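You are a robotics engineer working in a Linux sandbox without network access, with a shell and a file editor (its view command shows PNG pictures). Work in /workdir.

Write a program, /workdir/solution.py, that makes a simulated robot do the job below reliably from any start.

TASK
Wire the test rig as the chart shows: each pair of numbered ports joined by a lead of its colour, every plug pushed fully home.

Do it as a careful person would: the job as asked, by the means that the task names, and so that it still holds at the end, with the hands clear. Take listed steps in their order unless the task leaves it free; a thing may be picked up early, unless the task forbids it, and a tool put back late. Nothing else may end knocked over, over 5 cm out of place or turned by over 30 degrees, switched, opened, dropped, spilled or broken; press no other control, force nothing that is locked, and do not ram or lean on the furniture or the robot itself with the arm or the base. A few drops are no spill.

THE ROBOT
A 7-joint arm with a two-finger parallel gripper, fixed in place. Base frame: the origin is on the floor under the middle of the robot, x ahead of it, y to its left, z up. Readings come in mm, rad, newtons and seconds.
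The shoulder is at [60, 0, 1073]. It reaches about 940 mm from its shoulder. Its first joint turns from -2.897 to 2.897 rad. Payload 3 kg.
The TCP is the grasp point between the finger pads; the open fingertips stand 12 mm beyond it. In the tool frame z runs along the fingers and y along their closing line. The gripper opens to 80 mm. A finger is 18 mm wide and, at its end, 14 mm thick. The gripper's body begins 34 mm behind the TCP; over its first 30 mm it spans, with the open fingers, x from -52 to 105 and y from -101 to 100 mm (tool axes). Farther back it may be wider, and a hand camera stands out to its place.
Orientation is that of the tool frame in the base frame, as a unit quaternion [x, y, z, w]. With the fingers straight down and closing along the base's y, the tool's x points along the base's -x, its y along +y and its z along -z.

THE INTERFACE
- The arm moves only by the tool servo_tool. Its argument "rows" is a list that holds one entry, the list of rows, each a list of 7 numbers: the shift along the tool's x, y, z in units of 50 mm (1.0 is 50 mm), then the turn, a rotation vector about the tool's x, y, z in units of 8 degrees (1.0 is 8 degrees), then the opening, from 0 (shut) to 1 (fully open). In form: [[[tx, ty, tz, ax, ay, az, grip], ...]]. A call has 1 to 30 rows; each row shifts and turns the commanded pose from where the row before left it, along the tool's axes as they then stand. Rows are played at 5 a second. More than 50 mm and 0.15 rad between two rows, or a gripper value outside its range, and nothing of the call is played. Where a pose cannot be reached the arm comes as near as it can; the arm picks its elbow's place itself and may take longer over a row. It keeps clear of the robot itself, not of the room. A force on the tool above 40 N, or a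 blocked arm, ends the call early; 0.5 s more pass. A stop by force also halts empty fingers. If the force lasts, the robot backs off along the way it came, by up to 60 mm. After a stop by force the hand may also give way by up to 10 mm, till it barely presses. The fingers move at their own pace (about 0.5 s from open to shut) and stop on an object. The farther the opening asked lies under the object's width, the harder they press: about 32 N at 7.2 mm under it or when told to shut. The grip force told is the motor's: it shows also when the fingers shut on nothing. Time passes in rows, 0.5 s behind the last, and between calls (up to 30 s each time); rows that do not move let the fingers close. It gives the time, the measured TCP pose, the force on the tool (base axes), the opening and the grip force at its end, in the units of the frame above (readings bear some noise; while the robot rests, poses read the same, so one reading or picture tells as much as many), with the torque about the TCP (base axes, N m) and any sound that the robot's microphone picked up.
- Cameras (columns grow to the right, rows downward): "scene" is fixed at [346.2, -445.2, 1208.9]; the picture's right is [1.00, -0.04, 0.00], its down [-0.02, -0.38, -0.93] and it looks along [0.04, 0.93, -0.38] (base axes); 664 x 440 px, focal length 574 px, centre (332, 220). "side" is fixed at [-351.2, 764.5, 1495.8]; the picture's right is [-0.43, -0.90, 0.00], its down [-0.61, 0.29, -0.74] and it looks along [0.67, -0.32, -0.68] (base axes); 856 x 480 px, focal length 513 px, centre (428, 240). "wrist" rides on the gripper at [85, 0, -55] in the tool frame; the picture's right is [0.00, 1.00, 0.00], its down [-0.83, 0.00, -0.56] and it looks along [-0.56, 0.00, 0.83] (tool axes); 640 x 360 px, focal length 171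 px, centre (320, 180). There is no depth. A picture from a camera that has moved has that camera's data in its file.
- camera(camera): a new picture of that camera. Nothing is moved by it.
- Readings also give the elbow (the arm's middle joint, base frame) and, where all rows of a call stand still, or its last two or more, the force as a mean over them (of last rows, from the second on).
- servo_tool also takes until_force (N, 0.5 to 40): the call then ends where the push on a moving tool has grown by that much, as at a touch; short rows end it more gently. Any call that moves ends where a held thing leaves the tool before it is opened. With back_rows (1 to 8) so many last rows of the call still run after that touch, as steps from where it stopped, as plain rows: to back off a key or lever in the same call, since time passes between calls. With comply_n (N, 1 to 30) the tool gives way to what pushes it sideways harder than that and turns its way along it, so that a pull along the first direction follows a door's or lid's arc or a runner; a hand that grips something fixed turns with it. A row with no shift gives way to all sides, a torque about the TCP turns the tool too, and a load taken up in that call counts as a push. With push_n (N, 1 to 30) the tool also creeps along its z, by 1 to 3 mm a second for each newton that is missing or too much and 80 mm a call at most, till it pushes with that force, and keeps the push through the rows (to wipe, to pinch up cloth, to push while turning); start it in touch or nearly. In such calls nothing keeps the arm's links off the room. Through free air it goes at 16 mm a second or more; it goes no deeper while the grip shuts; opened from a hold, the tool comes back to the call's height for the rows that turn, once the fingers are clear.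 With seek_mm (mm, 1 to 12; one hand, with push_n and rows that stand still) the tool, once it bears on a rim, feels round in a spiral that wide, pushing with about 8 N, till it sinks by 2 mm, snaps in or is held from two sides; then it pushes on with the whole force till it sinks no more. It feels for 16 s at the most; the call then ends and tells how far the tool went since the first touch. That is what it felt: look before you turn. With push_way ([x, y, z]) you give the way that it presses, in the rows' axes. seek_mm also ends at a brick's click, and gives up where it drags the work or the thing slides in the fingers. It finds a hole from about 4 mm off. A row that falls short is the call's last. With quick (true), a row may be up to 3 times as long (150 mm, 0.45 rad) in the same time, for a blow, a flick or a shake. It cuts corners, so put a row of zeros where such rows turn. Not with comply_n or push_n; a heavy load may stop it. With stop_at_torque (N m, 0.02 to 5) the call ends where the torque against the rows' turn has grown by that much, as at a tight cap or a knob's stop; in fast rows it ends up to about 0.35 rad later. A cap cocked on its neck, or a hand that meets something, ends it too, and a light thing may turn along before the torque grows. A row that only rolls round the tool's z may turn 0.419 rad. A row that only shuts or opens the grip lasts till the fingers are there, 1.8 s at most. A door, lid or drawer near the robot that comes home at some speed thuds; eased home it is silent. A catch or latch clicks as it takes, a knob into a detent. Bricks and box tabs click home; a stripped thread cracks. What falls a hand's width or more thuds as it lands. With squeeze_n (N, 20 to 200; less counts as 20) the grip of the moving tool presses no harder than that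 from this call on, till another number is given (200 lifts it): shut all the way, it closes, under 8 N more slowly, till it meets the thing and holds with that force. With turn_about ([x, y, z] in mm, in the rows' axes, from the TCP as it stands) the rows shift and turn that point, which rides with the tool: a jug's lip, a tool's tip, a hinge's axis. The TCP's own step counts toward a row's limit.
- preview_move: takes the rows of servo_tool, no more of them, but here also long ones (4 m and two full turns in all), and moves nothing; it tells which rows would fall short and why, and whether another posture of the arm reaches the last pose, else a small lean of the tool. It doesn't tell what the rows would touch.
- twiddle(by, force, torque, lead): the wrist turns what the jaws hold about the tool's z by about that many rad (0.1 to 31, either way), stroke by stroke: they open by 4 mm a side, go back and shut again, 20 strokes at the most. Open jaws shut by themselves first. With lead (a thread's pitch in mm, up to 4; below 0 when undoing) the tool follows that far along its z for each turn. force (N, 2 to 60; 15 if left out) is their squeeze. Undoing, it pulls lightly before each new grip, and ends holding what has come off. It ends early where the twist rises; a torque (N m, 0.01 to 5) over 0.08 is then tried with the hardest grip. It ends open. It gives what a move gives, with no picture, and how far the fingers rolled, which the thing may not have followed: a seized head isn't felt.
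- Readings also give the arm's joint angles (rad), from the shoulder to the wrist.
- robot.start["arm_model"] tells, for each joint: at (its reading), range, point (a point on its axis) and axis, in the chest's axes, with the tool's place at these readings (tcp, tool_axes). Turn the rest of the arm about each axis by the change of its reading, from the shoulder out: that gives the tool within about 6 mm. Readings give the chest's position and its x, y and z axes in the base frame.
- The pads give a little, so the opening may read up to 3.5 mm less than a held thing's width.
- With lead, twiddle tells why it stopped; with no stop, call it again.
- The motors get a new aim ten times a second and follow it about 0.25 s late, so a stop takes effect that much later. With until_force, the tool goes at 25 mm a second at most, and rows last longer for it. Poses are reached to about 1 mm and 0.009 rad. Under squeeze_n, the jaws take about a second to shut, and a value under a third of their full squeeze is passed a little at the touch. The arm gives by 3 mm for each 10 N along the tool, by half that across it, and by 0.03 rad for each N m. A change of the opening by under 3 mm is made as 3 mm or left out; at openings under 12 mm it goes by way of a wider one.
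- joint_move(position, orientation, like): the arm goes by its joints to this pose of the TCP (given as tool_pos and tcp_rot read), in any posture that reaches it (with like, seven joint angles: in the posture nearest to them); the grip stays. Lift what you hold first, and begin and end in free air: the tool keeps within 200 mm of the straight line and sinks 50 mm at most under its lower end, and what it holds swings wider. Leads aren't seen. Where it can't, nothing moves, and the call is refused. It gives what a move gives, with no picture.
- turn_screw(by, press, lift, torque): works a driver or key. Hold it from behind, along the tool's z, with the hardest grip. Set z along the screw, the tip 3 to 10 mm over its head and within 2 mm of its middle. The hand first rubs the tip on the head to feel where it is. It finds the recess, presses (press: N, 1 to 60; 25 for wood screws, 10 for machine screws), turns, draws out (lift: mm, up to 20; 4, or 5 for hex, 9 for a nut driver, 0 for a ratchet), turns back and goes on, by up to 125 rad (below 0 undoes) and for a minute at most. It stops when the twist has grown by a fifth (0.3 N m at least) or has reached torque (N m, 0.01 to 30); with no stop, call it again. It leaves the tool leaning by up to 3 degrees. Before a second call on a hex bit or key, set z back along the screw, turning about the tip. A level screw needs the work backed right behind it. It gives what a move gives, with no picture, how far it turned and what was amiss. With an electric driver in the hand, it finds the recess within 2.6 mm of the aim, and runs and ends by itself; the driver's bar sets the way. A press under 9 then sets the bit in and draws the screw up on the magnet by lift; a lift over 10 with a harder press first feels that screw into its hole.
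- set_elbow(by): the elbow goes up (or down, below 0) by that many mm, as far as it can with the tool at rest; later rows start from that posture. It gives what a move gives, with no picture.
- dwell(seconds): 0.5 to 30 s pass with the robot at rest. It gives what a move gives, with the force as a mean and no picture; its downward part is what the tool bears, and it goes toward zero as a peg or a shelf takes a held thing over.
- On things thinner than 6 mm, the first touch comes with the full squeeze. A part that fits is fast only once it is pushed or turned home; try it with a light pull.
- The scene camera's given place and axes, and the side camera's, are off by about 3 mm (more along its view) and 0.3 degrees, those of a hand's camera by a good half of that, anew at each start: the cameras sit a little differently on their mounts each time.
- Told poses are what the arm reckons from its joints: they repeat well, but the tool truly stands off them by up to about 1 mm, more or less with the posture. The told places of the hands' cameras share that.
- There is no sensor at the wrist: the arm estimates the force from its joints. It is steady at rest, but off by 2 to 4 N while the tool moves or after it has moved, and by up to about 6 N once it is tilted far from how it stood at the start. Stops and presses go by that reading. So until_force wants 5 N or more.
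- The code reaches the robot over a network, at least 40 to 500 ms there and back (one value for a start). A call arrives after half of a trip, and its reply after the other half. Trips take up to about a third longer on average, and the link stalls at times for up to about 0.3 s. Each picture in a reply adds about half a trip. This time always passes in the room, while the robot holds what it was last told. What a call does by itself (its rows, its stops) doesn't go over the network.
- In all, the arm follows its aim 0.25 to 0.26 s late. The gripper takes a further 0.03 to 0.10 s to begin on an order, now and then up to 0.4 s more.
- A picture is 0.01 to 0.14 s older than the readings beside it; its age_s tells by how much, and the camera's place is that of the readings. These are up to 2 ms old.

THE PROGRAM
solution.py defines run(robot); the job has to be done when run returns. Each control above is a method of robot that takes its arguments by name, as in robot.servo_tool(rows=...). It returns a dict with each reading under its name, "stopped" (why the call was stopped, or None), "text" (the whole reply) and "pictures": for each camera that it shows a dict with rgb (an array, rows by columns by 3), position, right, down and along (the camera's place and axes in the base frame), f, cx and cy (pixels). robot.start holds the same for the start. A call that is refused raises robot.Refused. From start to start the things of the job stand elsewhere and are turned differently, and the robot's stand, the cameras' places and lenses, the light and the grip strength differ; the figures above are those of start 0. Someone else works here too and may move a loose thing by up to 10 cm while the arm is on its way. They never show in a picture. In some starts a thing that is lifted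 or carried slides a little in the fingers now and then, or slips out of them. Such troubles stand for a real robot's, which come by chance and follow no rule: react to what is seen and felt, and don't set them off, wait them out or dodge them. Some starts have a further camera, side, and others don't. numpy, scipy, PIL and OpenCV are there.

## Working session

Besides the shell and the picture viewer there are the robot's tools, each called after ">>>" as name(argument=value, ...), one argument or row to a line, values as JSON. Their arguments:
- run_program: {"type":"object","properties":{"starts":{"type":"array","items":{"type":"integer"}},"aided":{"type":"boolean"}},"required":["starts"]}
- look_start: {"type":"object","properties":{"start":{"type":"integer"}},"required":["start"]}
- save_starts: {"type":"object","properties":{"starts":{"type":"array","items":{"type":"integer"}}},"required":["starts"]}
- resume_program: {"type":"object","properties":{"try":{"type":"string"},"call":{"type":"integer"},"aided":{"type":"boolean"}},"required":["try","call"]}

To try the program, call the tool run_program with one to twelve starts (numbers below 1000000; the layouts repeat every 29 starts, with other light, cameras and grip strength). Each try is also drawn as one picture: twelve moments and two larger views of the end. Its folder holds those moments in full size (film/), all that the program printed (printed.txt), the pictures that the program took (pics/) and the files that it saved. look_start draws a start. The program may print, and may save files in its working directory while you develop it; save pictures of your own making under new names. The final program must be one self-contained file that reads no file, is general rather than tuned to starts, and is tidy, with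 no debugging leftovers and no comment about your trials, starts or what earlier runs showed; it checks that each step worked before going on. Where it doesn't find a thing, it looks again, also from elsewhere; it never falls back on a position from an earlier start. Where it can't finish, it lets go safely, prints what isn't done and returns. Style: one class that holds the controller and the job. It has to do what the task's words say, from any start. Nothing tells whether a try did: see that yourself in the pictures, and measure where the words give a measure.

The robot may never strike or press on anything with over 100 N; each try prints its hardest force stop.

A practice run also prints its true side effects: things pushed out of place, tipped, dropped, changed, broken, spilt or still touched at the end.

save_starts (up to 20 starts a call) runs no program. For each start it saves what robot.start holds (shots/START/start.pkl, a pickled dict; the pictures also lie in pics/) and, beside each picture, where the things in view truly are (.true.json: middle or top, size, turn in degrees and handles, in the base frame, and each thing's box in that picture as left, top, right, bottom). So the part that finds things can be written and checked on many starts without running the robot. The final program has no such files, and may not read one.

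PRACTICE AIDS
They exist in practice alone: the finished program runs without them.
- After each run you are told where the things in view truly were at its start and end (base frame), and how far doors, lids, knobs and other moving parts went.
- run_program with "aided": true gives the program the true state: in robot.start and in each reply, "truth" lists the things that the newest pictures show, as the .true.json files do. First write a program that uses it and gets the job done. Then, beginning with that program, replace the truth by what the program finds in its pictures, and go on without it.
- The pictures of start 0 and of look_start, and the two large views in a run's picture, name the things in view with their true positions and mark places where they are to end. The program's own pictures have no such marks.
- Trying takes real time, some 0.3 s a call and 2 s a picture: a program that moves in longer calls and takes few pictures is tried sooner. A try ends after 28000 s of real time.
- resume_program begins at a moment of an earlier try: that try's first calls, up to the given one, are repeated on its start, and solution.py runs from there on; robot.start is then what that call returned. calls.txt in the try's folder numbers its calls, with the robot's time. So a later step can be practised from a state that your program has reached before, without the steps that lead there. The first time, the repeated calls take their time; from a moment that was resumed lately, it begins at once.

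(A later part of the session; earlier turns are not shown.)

```bash
cd /workdir && sed -n '900,$p' main.py; cat dev.py; cat t3.py
```

```text
        for _ in range(3):
            gap = self.standing_out(self.look_down(PORTS[port], 62, 152, 0.3), port)
            if gap is None:
                self.plugged.discard(port)
                return False
            self.plugged.add(port)
            if gap < 1.8:
                break
            self.opening = 18.0
            grasp = self.spot(PORTS[port], FRONT + gap + 1, PORT_HEIGHT + GRIP_DEPTH - 1)
            self.move(grasp + 25 * UP, self.facing)
            self.move(grasp, step=5, until_force=8)
            self.grip(0.0)
            self.push()
            self.press_and_release()
        return True

    def put_down(self):
        """Lay what the fingers hold on the freest part of the bench nearby."""
        if self.opening == 0 and self.reply["opening"] > 2:
            places = grid(np.arange(-400, 401, 10), np.arange(90, self.edge - 60, 10))
            distance = np.linalg.norm(places - self.place(self.aim), axis=1)
            worth = np.minimum(self.room(None)[cell(places)], 45) - 0.15 * np.abs(distance - 60)
            for port in self.half_wired():
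                worth -= 1000 * (np.linalg.norm(places - [PORTS[port], 32], axis=1) > CORD - 60)
            place = places[worth.argmax()]
            log("put down", place, self.reply["opening"])  #dbg
            self.rise()
            self.move(self.spot(*place, CLEAR_HEIGHT), step=20)
            self.move(self.spot(*place, 35), step=15)
            self.move(self.spot(*place, 17), step=5, until_force=6)
        self.grip(26.0)
        self.rise()
        return self.place(self.aim)

    # ----------------------------------------------------------------- the job

    def half_wired(self):
        return [port for pair in self.pairs for port in pair if set(pair) & self.plugged == {port}]

    def open_pairs(self):
        return [pair for pair in self.pairs if not set(pair) <= self.plugged]

    def begin_lead(self):
        """Put one plug of a new lead into a port. Gives the place meant for its other plug."""
        self.survey()
        plug, pair = self.choose(self.open_pairs())
        if plug is None:
            return None
        port, landing = self.plan_landing(plug, pair)
        self.loose = [other for other in self.loose if other is not plug and other is not plug["mate"]]
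        if not (self.pick(plug) and self.lay_out(port, landing) and self.insert(port)):
            log("FAILED first", port + 1)  #dbg
            self.mishaps.append(plug["pose"])
            self.put_down()
        return landing

    def finish_lead(self, first, expected):
        """Put the loose plug of the lead in port first into that port's partner."""
        port = sum(next(pair for pair in self.pairs if first in pair)) - first
        plug = self.find_mate(first, expected)
        if plug is None:
            log("FAILED mate", first + 1)  #dbg
            return expected
        if not (self.pick(plug) and self.rise() and self.insert(port)):
            log("FAILED second", port + 1)  #dbg
            return self.put_down()
        return expected

    def check_ports(self):
        """Look along the row of ports and see to every plug that doesn't look fully home."""
        self.rise()
        self.opening = 18.0
        doubtful = []
        for group in np.array_split(np.arange(len(PORTS)), 5):
            view = self.look_down(PORTS[group].mean(), 62, 152, 0.3)
            gaps = {port: self.standing_out(view, port) for port in group.tolist() if port in self.plugged}
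            doubtful += [port for port, gap in gaps.items() if gap is None or gap > 1.8]
        for port in doubtful:
            self.settle(port)

    def work(self):
        if not self.find_rig():
            return "the rig was not found"
        if not self.read_chart():
            return "the chart could not be read"
        expected = None
        for _ in range(30):
            if self.half_wired():
                expected = self.finish_lead(self.half_wired()[0], expected)
            elif self.open_pairs():
                expected = self.begin_lead()
            if not self.open_pairs():
                self.check_ports()
                if not self.open_pairs():
                    break
        self.rise()
        self.move(self.spot(0, 170, 260), self.facing)
        self.look()  #dbg
        log("END", self.reply["t"], self.open_pairs())  #dbg
        return ", ".join(f"{a + 1}-{b + 1} not joined" for a, b in self.open_pairs())


def dbg_map(w, bench, plugs, paths):  #dbg
    im = np.ascontiguousarray(bench["rgb"].transpose(1, 0, 2))  #dbg
    for path in paths:  #dbg
        for q in path[::2] - MAP_CORNER: cv2.circle(im, (int(q[0]), int(q[1])), 0, (255, 255, 255), 1)  #dbg
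    for p in plugs:  #dbg
        a, b = (w.place(on_axis(p["pose"], [0, TIP])) - MAP_CORNER).astype(int).tolist()  #dbg
        cv2.line(im, a, b, (255, 255, 0), 1); cv2.circle(im, a, 2, (0, 0, 0), -1)  #dbg
    cv2.imwrite(f"map{w.looks:03d}.jpg", im[60:560, 50:1150, ::-1])  #dbg
def run(robot):
    global LOG  #dbg
    LOG = open("log.txt", "w")  #dbg
    left = Wiring(robot).work()
    print(f"Not done: {left}." if left else "The rig is wired.")
import pickle,json,glob,numpy as np,cv2
from PIL import Image
def load(s): return pickle.load(open(f'/workdir/shots/{s}/start.pkl','rb'))
def pic(path):
    j=json.load(open(path.replace('.png','.json')))
    p={k:(np.array(v) if isinstance(v,list) else v) for k,v in j.items()}
    p['rgb']=np.array(Image.open(path).convert('RGB')); return p
def ray(p,u,v):
    d=p['along']+p['right']*(u-p['cx'])/p['f']+p['down']*(v-p['cy'])/p['f']; return d/np.linalg.norm(d)
def onz(p,u,v,z):
    d=ray(p,u,v); return p['position']+d*(z-p['position'][2])/d[2]
def proj(p,X):
    d=np.asarray(X,float)-p['position']; z=d@p['along']
    return np.stack([p['cx']+p['f']*(d@p['right'])/z,p['cy']+p['f']*(d@p['down'])/z],-1)
def tri(obs):
    A=np.zeros((3,3));b=np.zeros(3)
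    for p,u,v in obs:
        d=ray(p,u,v);M=np.eye(3)-np.outer(d,d);A+=M;b+=M@p['position']
    return np.linalg.solve(A,b)
def montage(ims,cols,path,scale=1):
    ims=[Image.fromarray(i) if isinstance(i,np.ndarray) else (Image.open(i) if isinstance(i,str) else i) for i in ims]
    ims=[i.resize((int(i.size[0]*scale),int(i.size[1]*scale)),Image.LANCZOS) for i in ims] if scale!=1 else ims
    W=max(i.size[0] for i in ims);H=max(i.size[1] for i in ims)
    M=Image.new('RGB',(cols*W,((len(ims)+cols-1)//cols)*H))
    for k,i in enumerate(ims): M.paste(i,((k%cols)*W,(k//cols)*H))
    M.save(path)
def wr(run): return sorted(glob.glob(f'/workdir/runs/{run}/pics/*wrist.png'))
from dev import *
import main as m, sys
class W(m.Wiring):
    def __init__(s): s.mount=np.zeros(6);s.plugged=set();s.looks=0;s.mishaps=[];s.edge=400
def view(w,f):
    v=w.view_of(pic(f));v['free']=np.ones(v['rgb'].shape[:2],np.float32);return v
if __name__=='__main__':
  for s in [0,2,4,6,9,12,14,19]:
    w=W();w.port_colours=np.array([0,0,0,2,1,0,2,2,0,1,2,0,0,0])
    v=view(w,wr(f'005_start{s}')[3])
    print(s,[len(m.chart_wires(v,l)) for l in (7,9,12,16,21)],w.chart_pairs(v))
```

```bash
cd /workdir && cp main.py solution.py && python -c "import ast;ast.parse(open('solution.py').read())"
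```

```text
(no output)
```

>>> run_program(
  starts=[0,9,2],
)

```text
start 0: the program ran to its end; ended at 781 s after 515 calls; force stops 1, the hardest at 40 N; side effects: none; picture: runs/007_start0/film.png
truly, at the start (base frame, mm): red lead middle [105.0, 606.0, 743.0]; red plug middle [163.0, 523.0, 746.0], turned 118.0 degrees; red plug middle [194.0, 551.0, 746.0], turned 122.0 degrees; red lead middle [506.0, 284.0, 743.0]; red plug middle [414.0, 330.0, 746.0], turned 100.0 degrees; red plug middle [440.0, 363.0, 746.0], turned 110.0 degrees; blue lead middle [56.0, 720.0, 743.0]; blue plug middle [114.0, 636.0, 746.0], turned 162.0 degrees; blue plug middle [143.0, 666.0, 746.0], turned 153.0 degrees; green lead middle [366.0, 485.0, 743.0]; green plug middle [263.0, 491.0, 746.0], turned -158.0 degrees; green plug middle [275.0, 532.0, 746.0], turned 149.0 degrees; blue lead middle [586.0, 293.0, 743.0]; blue plug middle [507.0, 359.0, 746.0], turned 157.0 degrees; blue plug middle [540.0, 385.0, 746.0], turned 143.0 degrees; red lead middle [225.0, 719.0, 743.0]
truly, at the end (base frame, mm): red lead middle [250.0, 584.0, 754.0]; red plug middle [298.0, 670.0, 766.0], turned 137.0 degrees; red plug middle [326.0, 641.0, 766.0], turned -56.0 degrees; red lead middle [483.0, 416.0, 758.0]; red plug middle [460.0, 507.0, 766.0], turned -45.0 degrees; red plug middle [580.0, 387.0, 766.0], turned -47.0 degrees; blue lead middle [327.0, 519.0, 764.0]; blue plug middle [418.0, 549.0, 766.0], turned -15.0 degrees; blue plug middle [347.0, 620.0, 766.0], turned -47.0 degrees; green lead middle [364.0, 481.0, 758.0]; green plug middle [488.0, 479.0, 766.0], turned 109.0 degrees; green plug middle [368.0, 599.0, 766.0], turned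 135.0 degrees; blue lead middle [412.0, 429.0, 756.0]; blue plug middle [510.0, 457.0, 766.0], turned 123.0 degrees; blue plug middle [439.0, 528.0, 766.0], turned -128.0 degrees; red lead middle [277.0, 566.0, 752.0]
The rig is wired.

start 9: the program ran to its end; ended at 72 s after 31 calls; force stops 0; side effects: none; picture: runs/007_start9/film.png
truly, at the start (base frame, mm): red lead middle [489.0, -40.0, 743.0]; red plug middle [430.0, -124.0, 746.0], turned 22.0 degrees; red plug middle [468.0, -141.0, 746.0], turned 35.0 degrees; red lead middle [132.0, -391.0, 743.0]; red plug middle [193.0, -308.0, 746.0], turned 5.0 degrees; red plug middle [221.0, -340.0, 746.0], turned 21.0 degrees; blue lead middle [572.0, -111.0, 743.0]; blue plug middle [520.0, -197.0, 746.0], turned 74.0 degrees; blue plug middle [558.0, -215.0, 746.0], turned 108.0 degrees; green lead middle [322.0, -254.0, 743.0]; green plug middle [379.0, -168.0, 746.0], turned 82.0 degrees; green plug middle [408.0, -198.0, 746.0], turned 30.0 degrees; blue lead middle [258.0, -520.0, 743.0]; blue plug middle [297.0, -425.0, 746.0], turned 85.0 degrees; blue plug middle [332.0, -448.0, 746.0], turned 71.0 degrees; red lead middle [681.0, -79.0, 743.0]
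truly, at the end (base frame, mm): red lead middle [489.0, -40.0, 743.0]; red plug middle [430.0, -124.0, 746.0], turned 22.0 degrees; red plug middle [468.0, -141.0, 746.0], turned 35.0 degrees; red lead middle [132.0, -391.0, 743.0]; red plug middle [193.0, -308.0, 746.0], turned 5.0 degrees; red plug middle [221.0, -340.0, 746.0], turned 21.0 degrees; blue lead middle [572.0, -111.0, 743.0]; blue plug middle [520.0, -197.0, 746.0], turned 74.0 degrees; blue plug middle [558.0, -215.0, 746.0], turned 108.0 degrees; green lead middle [322.0, -254.0, 743.0]; green plug middle [379.0, -168.0, 746.0], turned 82.0 degrees; green plug middle [408.0, -198.0, 746.0], turned 30.0 degrees; blue lead middle [258.0, -520.0, 743.0]; blue plug middle [297.0, -425.0, 746.0], turned 85.0 degrees; blue plug middle [332.0, -448.0, 746.0], turned 71.0 degrees; red lead middle [681.0, -79.0, 743.0]
Not done: the chart could not be read.

start 2: the program ran to its end; ended at 964 s after 603 calls; force stops 0; side effects: none; picture: runs/007_start2/film.png
truly, at the start (base frame, mm): red lead middle [240.0, 595.0, 744.0]; red plug middle [298.0, 528.0, 746.0], turned 54.0 degrees; red plug middle [335.0, 548.0, 746.0], turned -174.0 degrees; red lead middle [629.0, 275.0, 743.0]; red plug middle [532.0, 272.0, 746.0], turned -129.0 degrees; red plug middle [540.0, 313.0, 746.0], turned 91.0 degrees; blue lead middle [158.0, 608.0, 743.0]; blue plug middle [178.0, 507.0, 746.0], turned 134.0 degrees; blue plug middle [217.0, 524.0, 746.0], turned 137.0 degrees; green lead middle [429.0, 362.0, 743.0]; green plug middle [327.0, 376.0, 746.0], turned -162.0 degrees; green plug middle [341.0, 415.0, 746.0], turned 146.0 degrees; blue lead middle [792.0, 251.0, 743.0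]; blue plug middle [692.0, 275.0, 746.0], turned -124.0 degrees; blue plug middle [710.0, 313.0, 746.0], turned 171.0 degrees; red lead middle [176.0, 697.0, 743.0]
truly, at the end (base frame, mm): red lead middle [312.0, 540.0, 759.0]; red plug middle [312.0, 655.0, 766.0], turned 135.0 degrees; red plug middle [432.0, 535.0, 766.0], turned -53.0 degrees; red lead middle [516.0, 320.0, 753.0]; red plug middle [566.0, 401.0, 766.0], turned 13.0 degrees; red plug middle [595.0, 373.0, 766.0], turned -38.0 degrees; blue lead middle [432.0, 383.0, 749.0]; blue plug middle [394.0, 477.0, 746.0], turned 176.0 degrees; blue plug middle [545.0, 422.0, 766.0], turned -142.0 degrees; green lead middle [429.0, 362.0, 743.0]; green plug middle [327.0, 376.0, 746.0], turned 137.0 degrees; green plug middle [341.0, 415.0, 746.0], turned 132.0 degrees; blue lead middle [792.0, 251.0, 743.0]; blue plug middle [692.0, 275.0, 746.0], turned 12.0 degrees; blue plug middle [710.0, 313.0, 746.0], turned 171.0 degrees; red lead middle [290.0, 544.0, 761.0]
Not done: 4-7 not joined, 5-10 not joined, 8-11 not joined.
```

```bash
cd /workdir; ls runs/007_start0; cat $(find runs/007_start0 -name log.txt) | cut -c1-420
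```

```text
cal.npy
calls.txt
film
film.png
log.txt
map013.jpg
map018.jpg
map026.jpg
map031.jpg
map039.jpg
map044.jpg
map048.jpg
map056.jpg
map063.jpg
map068.jpg
map076.jpg
map081.jpg
map085.jpg
map093.jpg
map099.jpg
map103.jpg
map107.jpg
map108.jpg
map109.jpg
map110.jpg
map111.jpg
map119.jpg
map125.jpg
map130.jpg
pics
printed.txt
solution.py
rig [434.79, 544.69, 765.1] 44.9 [0.84, 0.95, -2.11] [-0.02, -0.08, 0.08] [4.0, 4.0, 5.0, 5.0, 4.0, 4.0, 3.0, 4.0, 5.0, 4.0, 5.0, 5.0, 4.0, 4.0] [0, 0, 0, 2, 1, 0, 2, 2, 0, 1, 2, 0, 0, 0]
chart 8 [(0, 5), (1, 2), (3, 6), (4, 9), (7, 10), (8, 13), (11, 12)]
chart 9 [(0, 5), (1, 2), (3, 6), (4, 9), (7, 10), (8, 13), (11, 12)]
elbow [0.85, 0.456, -0.454, 1.915, 0.054, 1.189, -0.415] [0.476, 0.417, -0.047, 1.913, -0.126, 1.194, -0.284] [0.83, 0.72, 0.34]
survey 13 31.6 edge 287.0 loose 14 [('r', -184, 208, 1.16, 1.7, 320), ('r', 146, 166, 1.15, 1.3, 316), ('g', -76, 156, 1.15, 1.4, 316), ('g', -97, 119, 1.16, 1.4, 316), ('r', -182, 166, 1.15, 1.7, 320), ('b', -298, 122, 1.15, 1.5, 320), ('b', -297, 164, 1.14, 1.5, 320), ('r', 141, 125, 1.13, 1.3, 316), ('b', 196, 40, 1.18, 1.3, 316), ('r', -201, 90, 1.14, 1.5, 316), ('b', 191, 81, 1.13, 1.3, 316), ('r', -180, 55, 1.1
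options [(0.0, -76, 156, (4, 9)), (0.1, -97, 119, (4, 9)), (1.1, 141, 125, (8, 13)), (1.1, 146, 166, (8, 13))]
landing 74.73 9 [-90.0, 190.0]
pick 15 41.4 green [-76.23, 156.72] h 6.0 yaw 119.22 rise -1.39 shape [1.0, 1.0] hemmed 0.0 tcp 14.5 0.0
  grip 11.1 32.0 [-0.05, 0.78, 0.41] [-1.0, 0.3, -0.2] [0.749, 0.609, 0.351, 2.218, -0.538, 0.393, -1.318]
  held 16 [0.1, 0.25, -8.96] -1.02 shape 0.8799999952316284 guess [0.0, -8.5] 0.0 opening 11.1
  seek 10 start [0.29, 0.26, -0.25] err [14.34, 0.14, -1.28] dt 4.4 ang [-0.33, 1.96, 0.14]  it sank and bears again, or 11.1
  press: no stop [-17.0, -17.0, 9.1]
  press [0.07, -0.07, -0.2] [-1.35, 1.47, -0.02] 
  port 10 17 [0.11, -0.08, -0.0] shape 0.7799999713897705
mate 18 [-90.0, 190.0] [(-48, 200, 1.16, 3.3, 5.4)]
pick 20 79.5 green [-48.18, 200.77] h 6.0 yaw 122.51 rise -0.14 shape [0.9900000095367432, 1.0] hemmed 0.0 tcp 14.5 0.0
  grip 11.1 31.6 [0.35, 0.09, 0.1] [-0.8, -0.2, 0.3] [0.412, 0.621, 0.6, 2.344, -0.932, 0.424, -1.122]
  held 21 [0.14, -0.41, -8.64] -0.71 shape 0.8700000047683716 guess [0.0, -8.5] 0.0 opening 11.1
  seek 5 start [-0.02, 0.16, -0.35] err [15.04, -0.42, -1.21] dt 4.4 ang [0.02, 1.87, -0.39]  it sank and bears again, or 11.1
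  press: no stop [-11.8, -16.5, 9.3]
  press [0.0, 0.0, -0.2] [-3.12, -1.09, 3.42] 
  port 5 22 [-0.19, 0.07, -0.0] shape 0.8199999928474426
survey 26 110.4 edge 287.0 loose 12 [('r', 145, 166, 1.14, 1.2, 316), ('b', -299, 122, 1.16, 1.4, 320), ('b', -298, 164, 1.15, 1.4, 320), ('r', -182, 166, 1.15, 1.6, 320), ('b', 191, 81, 1.18, 1.3, 316), ('r', -184, 208, 1.13, 1.6, 320), ('r', 140, 124, 1.13, 1.2, 316), ('r', -201, 90, 1.15, 1.5, 316), ('b', 196, 39, 1.18, 1.3, 316), ('r', -180, 55, 1.16, 1.5, 316), ('r', 248, 213, 1.1, 1.3, 316), ('r', 233, 252, 1.0
options [(0.5, -201, 90, (0, 5)), (0.9, -180, 55, (0, 5)), (1.1, -299, 122, (3, 6)), (1.1, 140, 124, (8, 13))]
landing 70.97 0 [-90.0, 190.0]
pick 28 123.5 red [-200.62, 90.4] h 6.0 yaw 239.72 rise -1.02 shape [0.9900000095367432, 1.0] hemmed 0.0 tcp 14.5 0.03
  grip 11.1 32.0 [-0.18, 0.1, -0.2] [-0.6, 1.5, -0.4] [0.609, 1.016, 0.773, 1.733, -0.995, 0.815, -3.074]
  held 29 [0.23, 0.18, -8.42] 0.67 shape 0.9300000071525574 guess [0.0, -8.5] 6.0 opening 11.1
  seek 1 start [-0.16, -0.2, -0.08] err [14.21, 0.22, -1.24] dt 3.8 ang [0.27, 1.39, -0.76]  it sank and bears again, or 11.1
  press: no stop [-11.2, -20.9, 7.6]
  press [0.0, 0.14, 0.0] [-1.97, -0.23, 1.73] 
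  port 1 30 [-0.17, 0.27, -0.0] shape 0.8100000023841858
mate 31 [-90.0, 190.0] [(-183, 208, 1.14, 27.7, 40.4), (-105, 194, 1.17, 2.2, 3.0), (-181, 166, 1.09, 6.9, 19.7)]
pick 33 164.4 red [-104.75, 193.87] h 6.0 yaw -102.37 rise -0.8 shape [0.9900000095367432, 1.0] hemmed 0.0 tcp 14.5 0.0
  grip 11.1 31.7 [0.19, 0.57, -0.2] [-1.0, 0.4, 1.1] [1.667, 0.576, -0.347, 2.286, 0.564, 0.358, 1.848]
  held 34 [0.09, 0.95, -8.61] 0.74 shape 0.9300000071525574 guess [0.0, -8.5] 0.0 opening 11.1
  seek 6 start [-0.05, 0.43, 0.64] err [15.09, 0.59, -1.96] dt 4.4 ang [0.13, 2.03, -0.09]  it sank and bears again, or 11.1
  press: no stop [-16.6, -18.7, 6.3]
  press [0.08, 0.07, -0.1] [-1.22, 0.71, -1.06] 
  port 6 35 [0.14, -0.04, -0.0] shape 0.800000011920929
survey 39 194.6 edge 287.0 loose 10 [('b', -298, 164, 1.16, 1.5, 320), ('b', -298, 122, 1.17, 1.5, 320), ('r', -182, 166, 1.16, 1.8, 324), ('r', 146, 166, 1.14, 1.3, 316), ('r', 141, 124, 1.15, 1.3, 316), ('r', -184, 208, 1.16, 1.8, 324), ('b', 196, 39, 1.16, 1.4, 316), ('b', 191, 81, 1.12, 1.4, 316), ('r', 234, 253, 1.09, 1.1, 312), ('r', 249, 213, 1.09, 1.1, 312)]
options [(-0.1, -182, 166, (1, 2)), (-0.0, -184, 208, (1, 2)), (1.1, -298, 122, (3, 6)), (1.1, 141, 124, (8, 13))]
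landing 67.82 2 [60.0, 190.0]
pick 41 204.0 red [-180.78, 165.44] h 6.0 yaw -92.82 rise 0.5 shape [0.949999988079071, 1.0] hemmed 0.0 tcp 14.5 0.0
  grip 11.1 32.6 [0.39, 0.47, -0.5] [-0.8, 0.2, 0.8] [1.71, 0.677, -0.335, 2.073, 0.471, 0.468, 1.855]
  held 42 [-0.15, 0.85, -8.73] 0.42 shape 0.9300000071525574 guess [0.0, -8.5] 0.0 opening 11.1
  seek 3 start [-0.04, 0.21, 0.24] err [14.91, 0.69, -1.69] dt 9.8 ang [0.29, 1.3, 0.34]  it sank and bears again, or 11.1
  press: no stop [-14.5, -20.4, 8.6]
  press [0.08, 0.07, -0.2] [-4.88, 0.45, 2.45] 
  port 3 43 [-0.23, -0.35, -0.0] shape 0.8199999928474426
mate 44 [60.0, 190.0] [(11, 202, 1.17, 3.3, 5.8), (140, 124, 1.07, 1070.1, 1083.2), (145, 166, 1.03, 947.8, 960.2)]
pick 46 249.2 red [11.49, 201.76] h 6.0 yaw -107.07 rise -0.89 shape [1.0, 1.0] hemmed 0.0 tcp 14.5 0.0
  grip 11.1 32.1 [0.63, -0.19, 0.11] [-2.3, 0.0, 0.8] [1.737, 0.578, -0.564, 2.405, 0.925, 0.372, 1.435]
  held 47 [-4.25, 0.21, -10.19] 20.92 shape 0.9800000190734863 guess [-5.0, -10.5] 24.0 opening 11.1
FAILED second 2
put down [-230.0, 110.0] 11.1
mate 48 [-230.13, 110.41] [(-231, 107, 1.14, 2.8, 3.0), (140, 125, 1.03, 1571.5, 1585.5)]
pick 50 271.4 red [-231.22, 106.92] h 6.0 yaw 38.13 rise -1.71 shape [1.0, 1.0] hemmed 0.0 tcp 14.5 0.0
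  grip 11.4 32.1 [0.04, 0.36, -0.5] [-1.9, 0.1, -0.9] [1.553, 0.799, -0.197, 1.78, 0.26, 0.583, -0.26]
  held 51 [0.46, 0.32, -7.97] 1.31 shape 0.9399999976158142 guess [0.0, -8.5] 6.0 opening 11.4
  seek 2 start [-0.08, -0.12, -0.6] err [15.16, -0.15, -1.6] dt 4.0 ang [-0.1, 1.57, -0.67]  it sank and bears again, or 11.1
  press: no stop [-15.6, -19.2, 5.4]
  press [0.09, -0.07, -0.3] [-1.66, 1.51, -2.07] 
  port 2 52 [-0.3, -0.11, -0.0] shape 0.8100000023841858
elbow [1.018, 0.506, -0.642, 1.913, 0.154, 1.197, -0.489] [0.878, 0.463, -0.482, 1.916, 0.066, 1.187, -0.422] [-0.17, 1.52, 0.44]
survey 56 302.2 edge 287.0 loose 8 [('b', -297, 164, 1.16, 1.5, 320), ('b', -298, 122, 1.16, 1.5, 320), ('r', 146, 166, 1.14, 1.2, 312), ('b', 191, 81, 1.19, 1.3, 316), ('r', 141, 124, 1.13, 1.2, 312), ('b', 196, 40, 1.17, 1.3, 316), ('r', 247, 213, 1.08, 1.3, 316), ('r', 234, 253, 1.09, 1.3, 316)]
options [(0.4, -298, 122, (3, 6)), (0.4, -297, 164, (3, 6)), (1.1, 141, 124, (8, 13)), (1.1, 146, 166, (8, 13))]
landing 74.89 3 [-320.0, 140.0]
pick 58 312.0 blue [-297.74, 120.79] h 6.0 yaw -88.55 rise 1.88 shape [0.949999988079071, 1.0] hemmed 0.0 tcp 14.5 0.0
  grip 11.1 32.3 [-0.79, -0.28, 0.1] [-0.6, 0.1, 1.1] [1.763, 0.894, -0.344, 1.637, 0.433, 0.686, 1.974]
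  held 59 [-4.66, 0.42, -8.75] 16.5 shape 0.9900000095367432 guess [-5.0, -8.5] 18.0 opening 11.1
FAILED first 4
put down [-220.0, 120.0] 11.1
elbow [1.049, 0.51, -0.677, 1.92, 0.169, 1.196, -0.492] [0.932, 0.469, -0.545, 1.923, 0.093, 1.187, -0.436] [-0.63, -0.46, 0.58]
survey 63 344.5 edge 287.0 loose 8 [('b', -314, 177, 1.17, 2.3, 320), ('r', 145, 166, 1.15, 1.3, 316), ('b', 190, 82, 1.18, 1.2, 316), ('r', 140, 125, 1.13, 1.3, 316), ('b', 196, 40, 1.18, 1.2, 316), ('r', 248, 213, 1.08, 1.5, 320), ('r', 233, 253, 1.08, 1.5, 320), ('b', -222, 119, 1.08, 2.3, 320)]
options [(0.3, -222, 119, (3, 6)), (0.5, -314, 177, (3, 6)), (1.1, 140, 125, (8, 13)), (1.1, 145, 166, (8, 13))]
landing 74.89 3 [-320.0, 140.0]
pick 65 352.9 blue [-221.53, 119.96] h 7.9 yaw -11.74 rise -7.84 shape [1.0, 1.0] hemmed 0.0 tcp 16.4 0.0
  grip 10.8 32.0 [-0.21, -0.53, 0.11] [-1.2, -1.4, 0.2] [1.553, 0.757, -0.195, 1.854, 0.258, 0.555, 0.543]
  held 66 [0.33, 0.16, -7.89] -8.79 shape 0.8299999833106995 guess [0.0, -8.5] 0.0 opening 10.8
  seek 4 start [-0.22, 0.42, -0.52] err [13.9, -0.19, -0.03] dt 6.0 ang [0.12, 0.88, -0.06]  it sank and bears again, or 10.8
  press: no stop [-14.9, -19.6, 7.6]
  press [0.06, 0.07, -0.11] [-5.72, -0.5, 1.48] 
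  port 4 67 [-0.54, 0.31, 0.0] shape 0.800000011920929
mate 68 [-320.0, 140.0] [(-332, 155, 1.11, 1.9, 2.9)]
pick 70 391.6 blue [-331.15, 155.15] h 6.0 yaw 78.34 rise 1.37 shape [1.0, 1.0] hemmed 0.0 tcp 14.5 0.0
  grip 11.1 32.5 [-0.03, 0.08, -0.1] [0.3, -0.2, 0.3] [1.454, 0.841, 0.077, 1.674, -0.093, 0.63, -0.578]
  held 71 [-0.12, 0.52, -8.78] 0.12 shape 0.9200000166893005 guess [0.0, -8.5] 0.0 opening 11.1
  seek 7 start [0.28, 0.16, -0.27] err [14.24, 0.45, -1.44] dt 4.1 ang [0.17, 1.65, -0.38]  it sank and bears again, or 11.1
  press: no stop [-17.2, -17.7, 9.2]
  press [0.0, 0.14, -0.1] [-3.36, 1.34, 1.21] 
  port 7 72 [-0.54, 0.01, 0.0] shape 0.800000011920929
elbow [0.859, 0.457, -0.463, 1.92, 0.056, 1.187, -0.415] [0.562, 0.417, -0.14, 1.92, -0.089, 1.187, -0.311] [-0.47, 0.36, -0.22]
survey 76 424.3 edge 287.0 loose 6 [('b', 191, 81, 1.18, 1.4, 316), ('r', 145, 166, 1.13, 1.1, 312), ('r', 141, 124, 1.12, 1.1, 312), ('b', 196, 40, 1.17, 1.4, 316), ('r', 249, 213, 1.09, 1.0, 312), ('r', 234, 253, 1.09, 1.0, 312)]
options [(1.1, 141, 124, (8, 13)), (1.1, 145, 166, (8, 13)), (1.1, 145, 166, (11, 12)), (1.2, 141, 124, (11, 12))]
landing 74.89 13 [420.0, 140.0]
pick 78 433.9 red [139.49, 124.3] h 6.0 yaw 96.11 rise -1.66 shape [0.9700000286102295, 0.9900000095367432] hemmed 0.0 tcp 14.5 0.0
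  grip 11.1 32.0 [-0.41, -0.15, -0.1] [-0.3, -0.3, 0.9] [0.52, 0.569, 0.187, 2.251, -0.311, 0.34, -1.487]
  held 79 [0.25, 0.11, -8.6] 0.68 shape 0.9100000262260437 guess [0.0, -8.5] 6.0 opening 11.1
  seek 14 start [-0.17, 0.42, 0.5] err [14.44, 0.1, -1.1] dt 4.1 ang [0.03, 1.34, 0.21]  it sank and bears again, or 11.1
  press: no stop [-15.2, -15.2, 9.7]
  press [0.01, -0.0, -0.2] [-1.79, -0.77, 0.54] 
  port 14 80 [0.13, 0.32, -0.0] shape 0.7699999809265137
mate 81 [420.0, 140.0] [(247, 213, 1.17, 159.6, 173.6), (233, 252, 1.15, 320.5, 334.5), (334, 180, 1.07, 3.5, 8.2)]
pick 83 471.3 red [334.84, 179.17] h 6.0 yaw -124.79 rise -0.4 shape [0.9900000095367432, 1.0] hemmed 0.0 tcp 14.5 0.0
  grip 11.1 32.0 [-0.11, -0.19, -0.1] [-1.2, -0.4, 0.6] [0.517, 0.548, -0.127, 2.288, 0.216, 0.316, 1.595]
  held 84 [-4.41, 0.02, -8.44] 14.99 shape 0.9599999785423279 guess [-5.0, -8.5] 18.0 opening 11.1
FAILED second 9
put down [60.0, 130.0] 11.1
mate 85 [60.05, 130.19] [(234, 253, 1.15, 1232.0, 1246.0), (249, 213, 1.14, 800.6, 814.6), (59, 130, 1.07, 7.3, 7.3)]
pick 87 493.5 red [60.22, 130.14] h 6.42 yaw -8.08 rise -7.04 shape [0.9700000286102295, 0.9800000190734863] hemmed 0.0 tcp 14.92 0.0
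  grip 11.4 32.0 [0.13, 0.31, 0.08] [0.3, -0.3, 0.5] [0.635, 0.569, 0.22, 2.255, -0.339, 0.351, 0.438]
  held 88 [0.44, -0.09, -7.7] -4.7 shape 0.8899999856948853 guess [0.0, -8.5] 0.0 opening 11.4
  seek 9 start [-0.46, 0.62, -0.06] err [15.79, -0.12, -0.97] dt 4.4 ang [-0.17, 0.81, -0.49]  it sank and bears again, or 11.4
  press: no stop [-13.5, -16.6, 5.5]
  press [0.07, -0.07, -0.0] [-1.17, -0.43, -0.53] 
  port 9 89 [0.07, 0.07, -0.0] shape 0.8100000023841858
elbow [1.098, 0.841, 0.503, 1.323, -0.108, 1.36, 0.766] [1.213, 0.803, 0.333, 1.323, 0.019, 1.354, 0.696] [0.12, 0.78, 0.16]
survey 93 523.6 edge 287.0 loose 4 [('b', 191, 82, 1.16, 1.7, 316), ('r', 248, 213, 1.1, 1.2, 316), ('r', 233, 252, 1.07, 1.2, 316), ('b', 196, 40, 1.06, 1.7, 316)]
options [(1.4, 248, 213, (11, 12)), (1.7, 233, 252, (11, 12)), (4.3, 191, 82, (7, 10)), (25.2, 196, 40, (7, 10))]
landing 74.73 11 [320.0, 190.0]
pick 95 532.5 red [247.06, 212.74] h 6.0 yaw 70.16 rise -1.74 shape [1.0, 1.0] hemmed 0.0 tcp 14.5 0.0
  grip 10.8 31.4 [0.01, 0.07, 0.7] [-0.1, 0.3, 0.4] [0.37, 0.452, 0.094, 2.492, -0.206, 0.202, -1.346]
  held 96 [-4.68, 0.11, -8.84] 12.37 shape 0.9900000095367432 guess [-5.0, -8.5] 12.0 opening 10.8
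  seek 12 start [0.25, -0.34, 0.03] err [-3.76, -1.37, -2.46] dt 17.3 ang [0.29, 0.56, 0.91]  10.8
  held 97 [0.08, 0.45, -8.77] -0.13 shape 0.9200000166893005 guess [0.0, -8.5] 0.0 opening 10.8
  seek 12 start [0.93, 0.06, 0.84] err [14.37, 0.48, -0.05] dt 5.4 ang [0.03, 1.1, 0.03]  it sank and bears again, or 10.8
  press: no stop [-18.6, -16.0, 9.1]
  press [0.0, -0.0, -0.1] [-2.3, 0.85, 2.36] 
  port 12 98 [0.23, 0.19, -0.0] shape 0.7799999713897705
mate 99 [320.0, 190.0] [(298, 207, 1.18, 1.4, 2.8)]
pick 101 594.8 red [298.52, 205.9] h 6.0 yaw -96.88 rise -1.23 shape [0.9900000095367432, 0.9900000095367432] hemmed 0.0 tcp 14.5 0.0
  grip 11.4 31.8 [0.5, -0.31, 0.6] [-0.1, -0.5, 1.3] [0.431, 0.482, -0.021, 2.423, 0.033, 0.237, 1.279]
  held 102 [-4.02, 0.01, -10.08] 19.31 shape 0.9900000095367432 guess [-5.0, -10.5] 24.0 opening 11.4
FAILED second 13
put down [140.0, 110.0] 11.4
mate 103 [139.83, 110.1] [(140, 95, 0.83, 4.1, 6.6)]
pick 105 618.6 red [138.8, 97.15] h 12.54 yaw 51.74 rise -24.44 shape [0.9100000262260437, 0.8799999952316284] hemmed 0.11999999731779099 tcp 21.04 0.0
  grip 11.1 32.1 [0.22, -0.26, 0.17] [0.6, -0.7, 0.1] [0.365, 0.627, 0.344, 2.145, -0.478, 0.445, -0.452]
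  held 106 [6.14, -0.3, -6.56] -22.53 shape 0.6600000262260437 guess [5.0, -6.5] -24.0 opening 11.1
FAILED second 13
put down [140.0, 110.0] 11.1
mate 107 [140.56, 109.63] [(146, 89, 0.76, 34.4, 37.9)]
mate 108 [140.56, 109.63] [(146, 89, 0.71, 94.2, 98.2)]
mate 109 [140.56, 109.63] [(146, 91, 0.77, 94.0, 97.2)]
FAILED mate 12
mate 110 [140.56, 109.63] [(146, 89, 0.74, 32.9, 36.5)]
mate 111 [140.56, 109.63] [(146, 88, 0.74, 6.0, 9.6)]
pick 113 647.7 red [145.96, 93.93] h 15.49 yaw 13.95 rise -8.63 shape [0.8100000023841858, 0.7200000286102295] hemmed 0.009999999776482582 tcp 23.99 0.0
  grip 11.7 31.5 [0.14, -0.42, 0.12] [-0.1, 1.3, 2.0] [0.419, 0.611, 0.284, 2.145, -0.391, 0.433, -0.016]
  held 114 [-0.16, 0.06, -6.74] -7.82 shape 0.8199999928474426 guess [0.0, -6.5] -6.0 opening 11.7
  seek 13 start [-0.22, -0.08, 0.2] err [16.86, 0.21, -3.02] dt 5.0 ang [0.06, 2.49, 0.28]  it sank and bears again, or 11.4
  press: no stop [-16.2, -15.1, 7.3]
  press [0.06, -0.07, -0.11] [-1.02, -1.2, 0.5] 
  port 13 115 [-0.53, 0.43, -0.0] shape 0.75
elbow [1.086, 0.846, 0.518, 1.321, -0.117, 1.363, 0.771] [1.161, 0.82, 0.407, 1.321, -0.033, 1.358, 0.726] [0.7, 0.02, -0.26]
survey 119 677.2 edge 287.0 loose 3 [('b', 195, 40, 0.88, 2.2, 320), ('b', 190, 81, 0.86, 2.2, 320), ('r', 97, 66, 0.69, -1.0, 0)]
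options [(9.6, 190, 81, (7, 10)), (31.3, 195, 40, (7, 10))]
landing 74.89 10 [320.0, 140.0]
pick 121 685.0 blue [189.84, 81.35] h 6.0 yaw 83.87 rise 0.58 shape [0.8999999761581421, 0.8700000047683716] hemmed 0.25 tcp 14.59 -0.03
  touched at 22.0
FAILED first 11
elbow [1.134, 0.82, 0.445, 1.332, -0.063, 1.351, 0.735] [1.271, 0.784, 0.248, 1.333, 0.084, 1.351, 0.656] [0.08, -0.36, 0.44]
survey 125 702.1 edge 287.0 loose 3 [('b', 195, 40, 0.91, 2.5, 324), ('b', 189, 81, 0.88, 2.5, 324), ('r', 99, 66, 0.68, -1.0, 0)]
options [(12.6, 189, 81, (7, 10)), (31.9, 195, 40, (7, 10))]
landing 74.89 10 [320.0, 140.0]
pick 127 709.5 blue [189.61, 81.5] h 6.0 yaw 80.94 rise 0.78 shape [0.9399999976158142, 0.9200000166893005] hemmed 0.23999999463558197 tcp 14.59 -0.03
OFF 714.7 [1.82, 2.05, 3.81] [0.461, 0.637, 0.176, 2.105, -0.272, 0.379, -1.37]
  grip 10.8 29.0 [0.53, -2.85, 3.69] [2.8, 1.4, 6.9] [0.461, 0.637, 0.176, 2.105, -0.272, 0.379, -1.37]
  held 128 [-4.22, 0.52, -10.06] 7.34 shape 1.0 guess [-5.0, -10.5] 12.0 opening 10.8
  seek 11 start [0.09, 0.14, -0.23] err [11.8, 0.72, 1.3] dt 8.9 ang [0.31, 1.34, 0.63]  it sank and bears again, or 10.8
  press: no stop [-12.3, -15.1, 6.1]
  press [0.0, 0.0, 0.0] [-0.1, -0.8, -1.73] 
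  port 11 129 [-0.34, -0.05, 0.0] shape 0.6899999976158142
mate 130 [320.0, 140.0] [(247, 143, 1.07, 4.6, 8.2)]
pick 132 750.8 blue [246.19, 142.44] h 6.39 yaw -65.3 rise 1.29 shape [0.8500000238418579, 0.8700000047683716] hemmed 0.11999999731779099 tcp 14.89 0.0
STOP 754.9 stopped in row 1: the force on the tool passed its limit at 40 N (the readings are from after the stop); the commanded pose is now the measured one [0.55, -0.05, 0.22] [0.513, 0.55, 0.023, 2.267, -0.042, 0.326, 0.929]
  grip 10.8 31.6 [0.54, 0.15, 0.22] [-2.1, -1.2, 1.4] [0.513, 0.55, 0.023, 2.267, -0.042, 0.326, 0.929]
  held 133 [0.4, 0.62, -10.14] 1.81 shape 0.9200000166893005 guess [0.0, -10.5] 6.0 opening 10.8
  seek 8 start [-0.66, 0.07, -0.0] err [14.56, 0.64, -0.66] dt 4.1 ang [0.17, 0.79, -0.29]  it sank and bears again, or 10.8
  press: no stop [-14.3, -17.1, 6.8]
  press [0.08, 0.07, -0.1] [-1.97, 0.43, -0.19] 
  port 8 134 [-0.87, 0.04, 0.0] shape 0.8199999928474426
  port 1 135 [-0.51, 0.62, -0.0] shape 0.7699999809265137
  port 2 135 [-0.51, 0.45, -0.0] shape 0.8199999928474426
  port 3 135 [-0.49, 0.64, -0.0] shape 0.75
  port 4 136 [-0.3, -0.42, -0.0] shape 0.6800000071525574
  port 5 136 [0.17, -0.53, -0.0] shape 0.8199999928474426
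  port 6 136 [-0.01, -0.35, -0.0] shape 0.75
  port 7 137 [-0.71, -0.61, -0.0] shape 0.6800000071525574
  port 8 137 [-0.68, -0.62, 0.0] shape 0.7799999713897705
  port 9 137 [-0.03, -0.67, -0.0] shape 0.8100000023841858
  port 10 138 [0.03, 0.01, -0.0] shape 0.7799999713897705
  port 11 138 [-0.48, -0.26, -0.0] shape 0.699999988079071
  port 12 138 [-0.07, -0.33, -0.0] shape 0.8199999928474426
  port 13 139 [-0.28, -0.13, -0.0] shape 0.7900000214576721
  port 14 139 [-0.23, -0.1, -0.0] shape 0.7900000214576721
END 780.6 []
```

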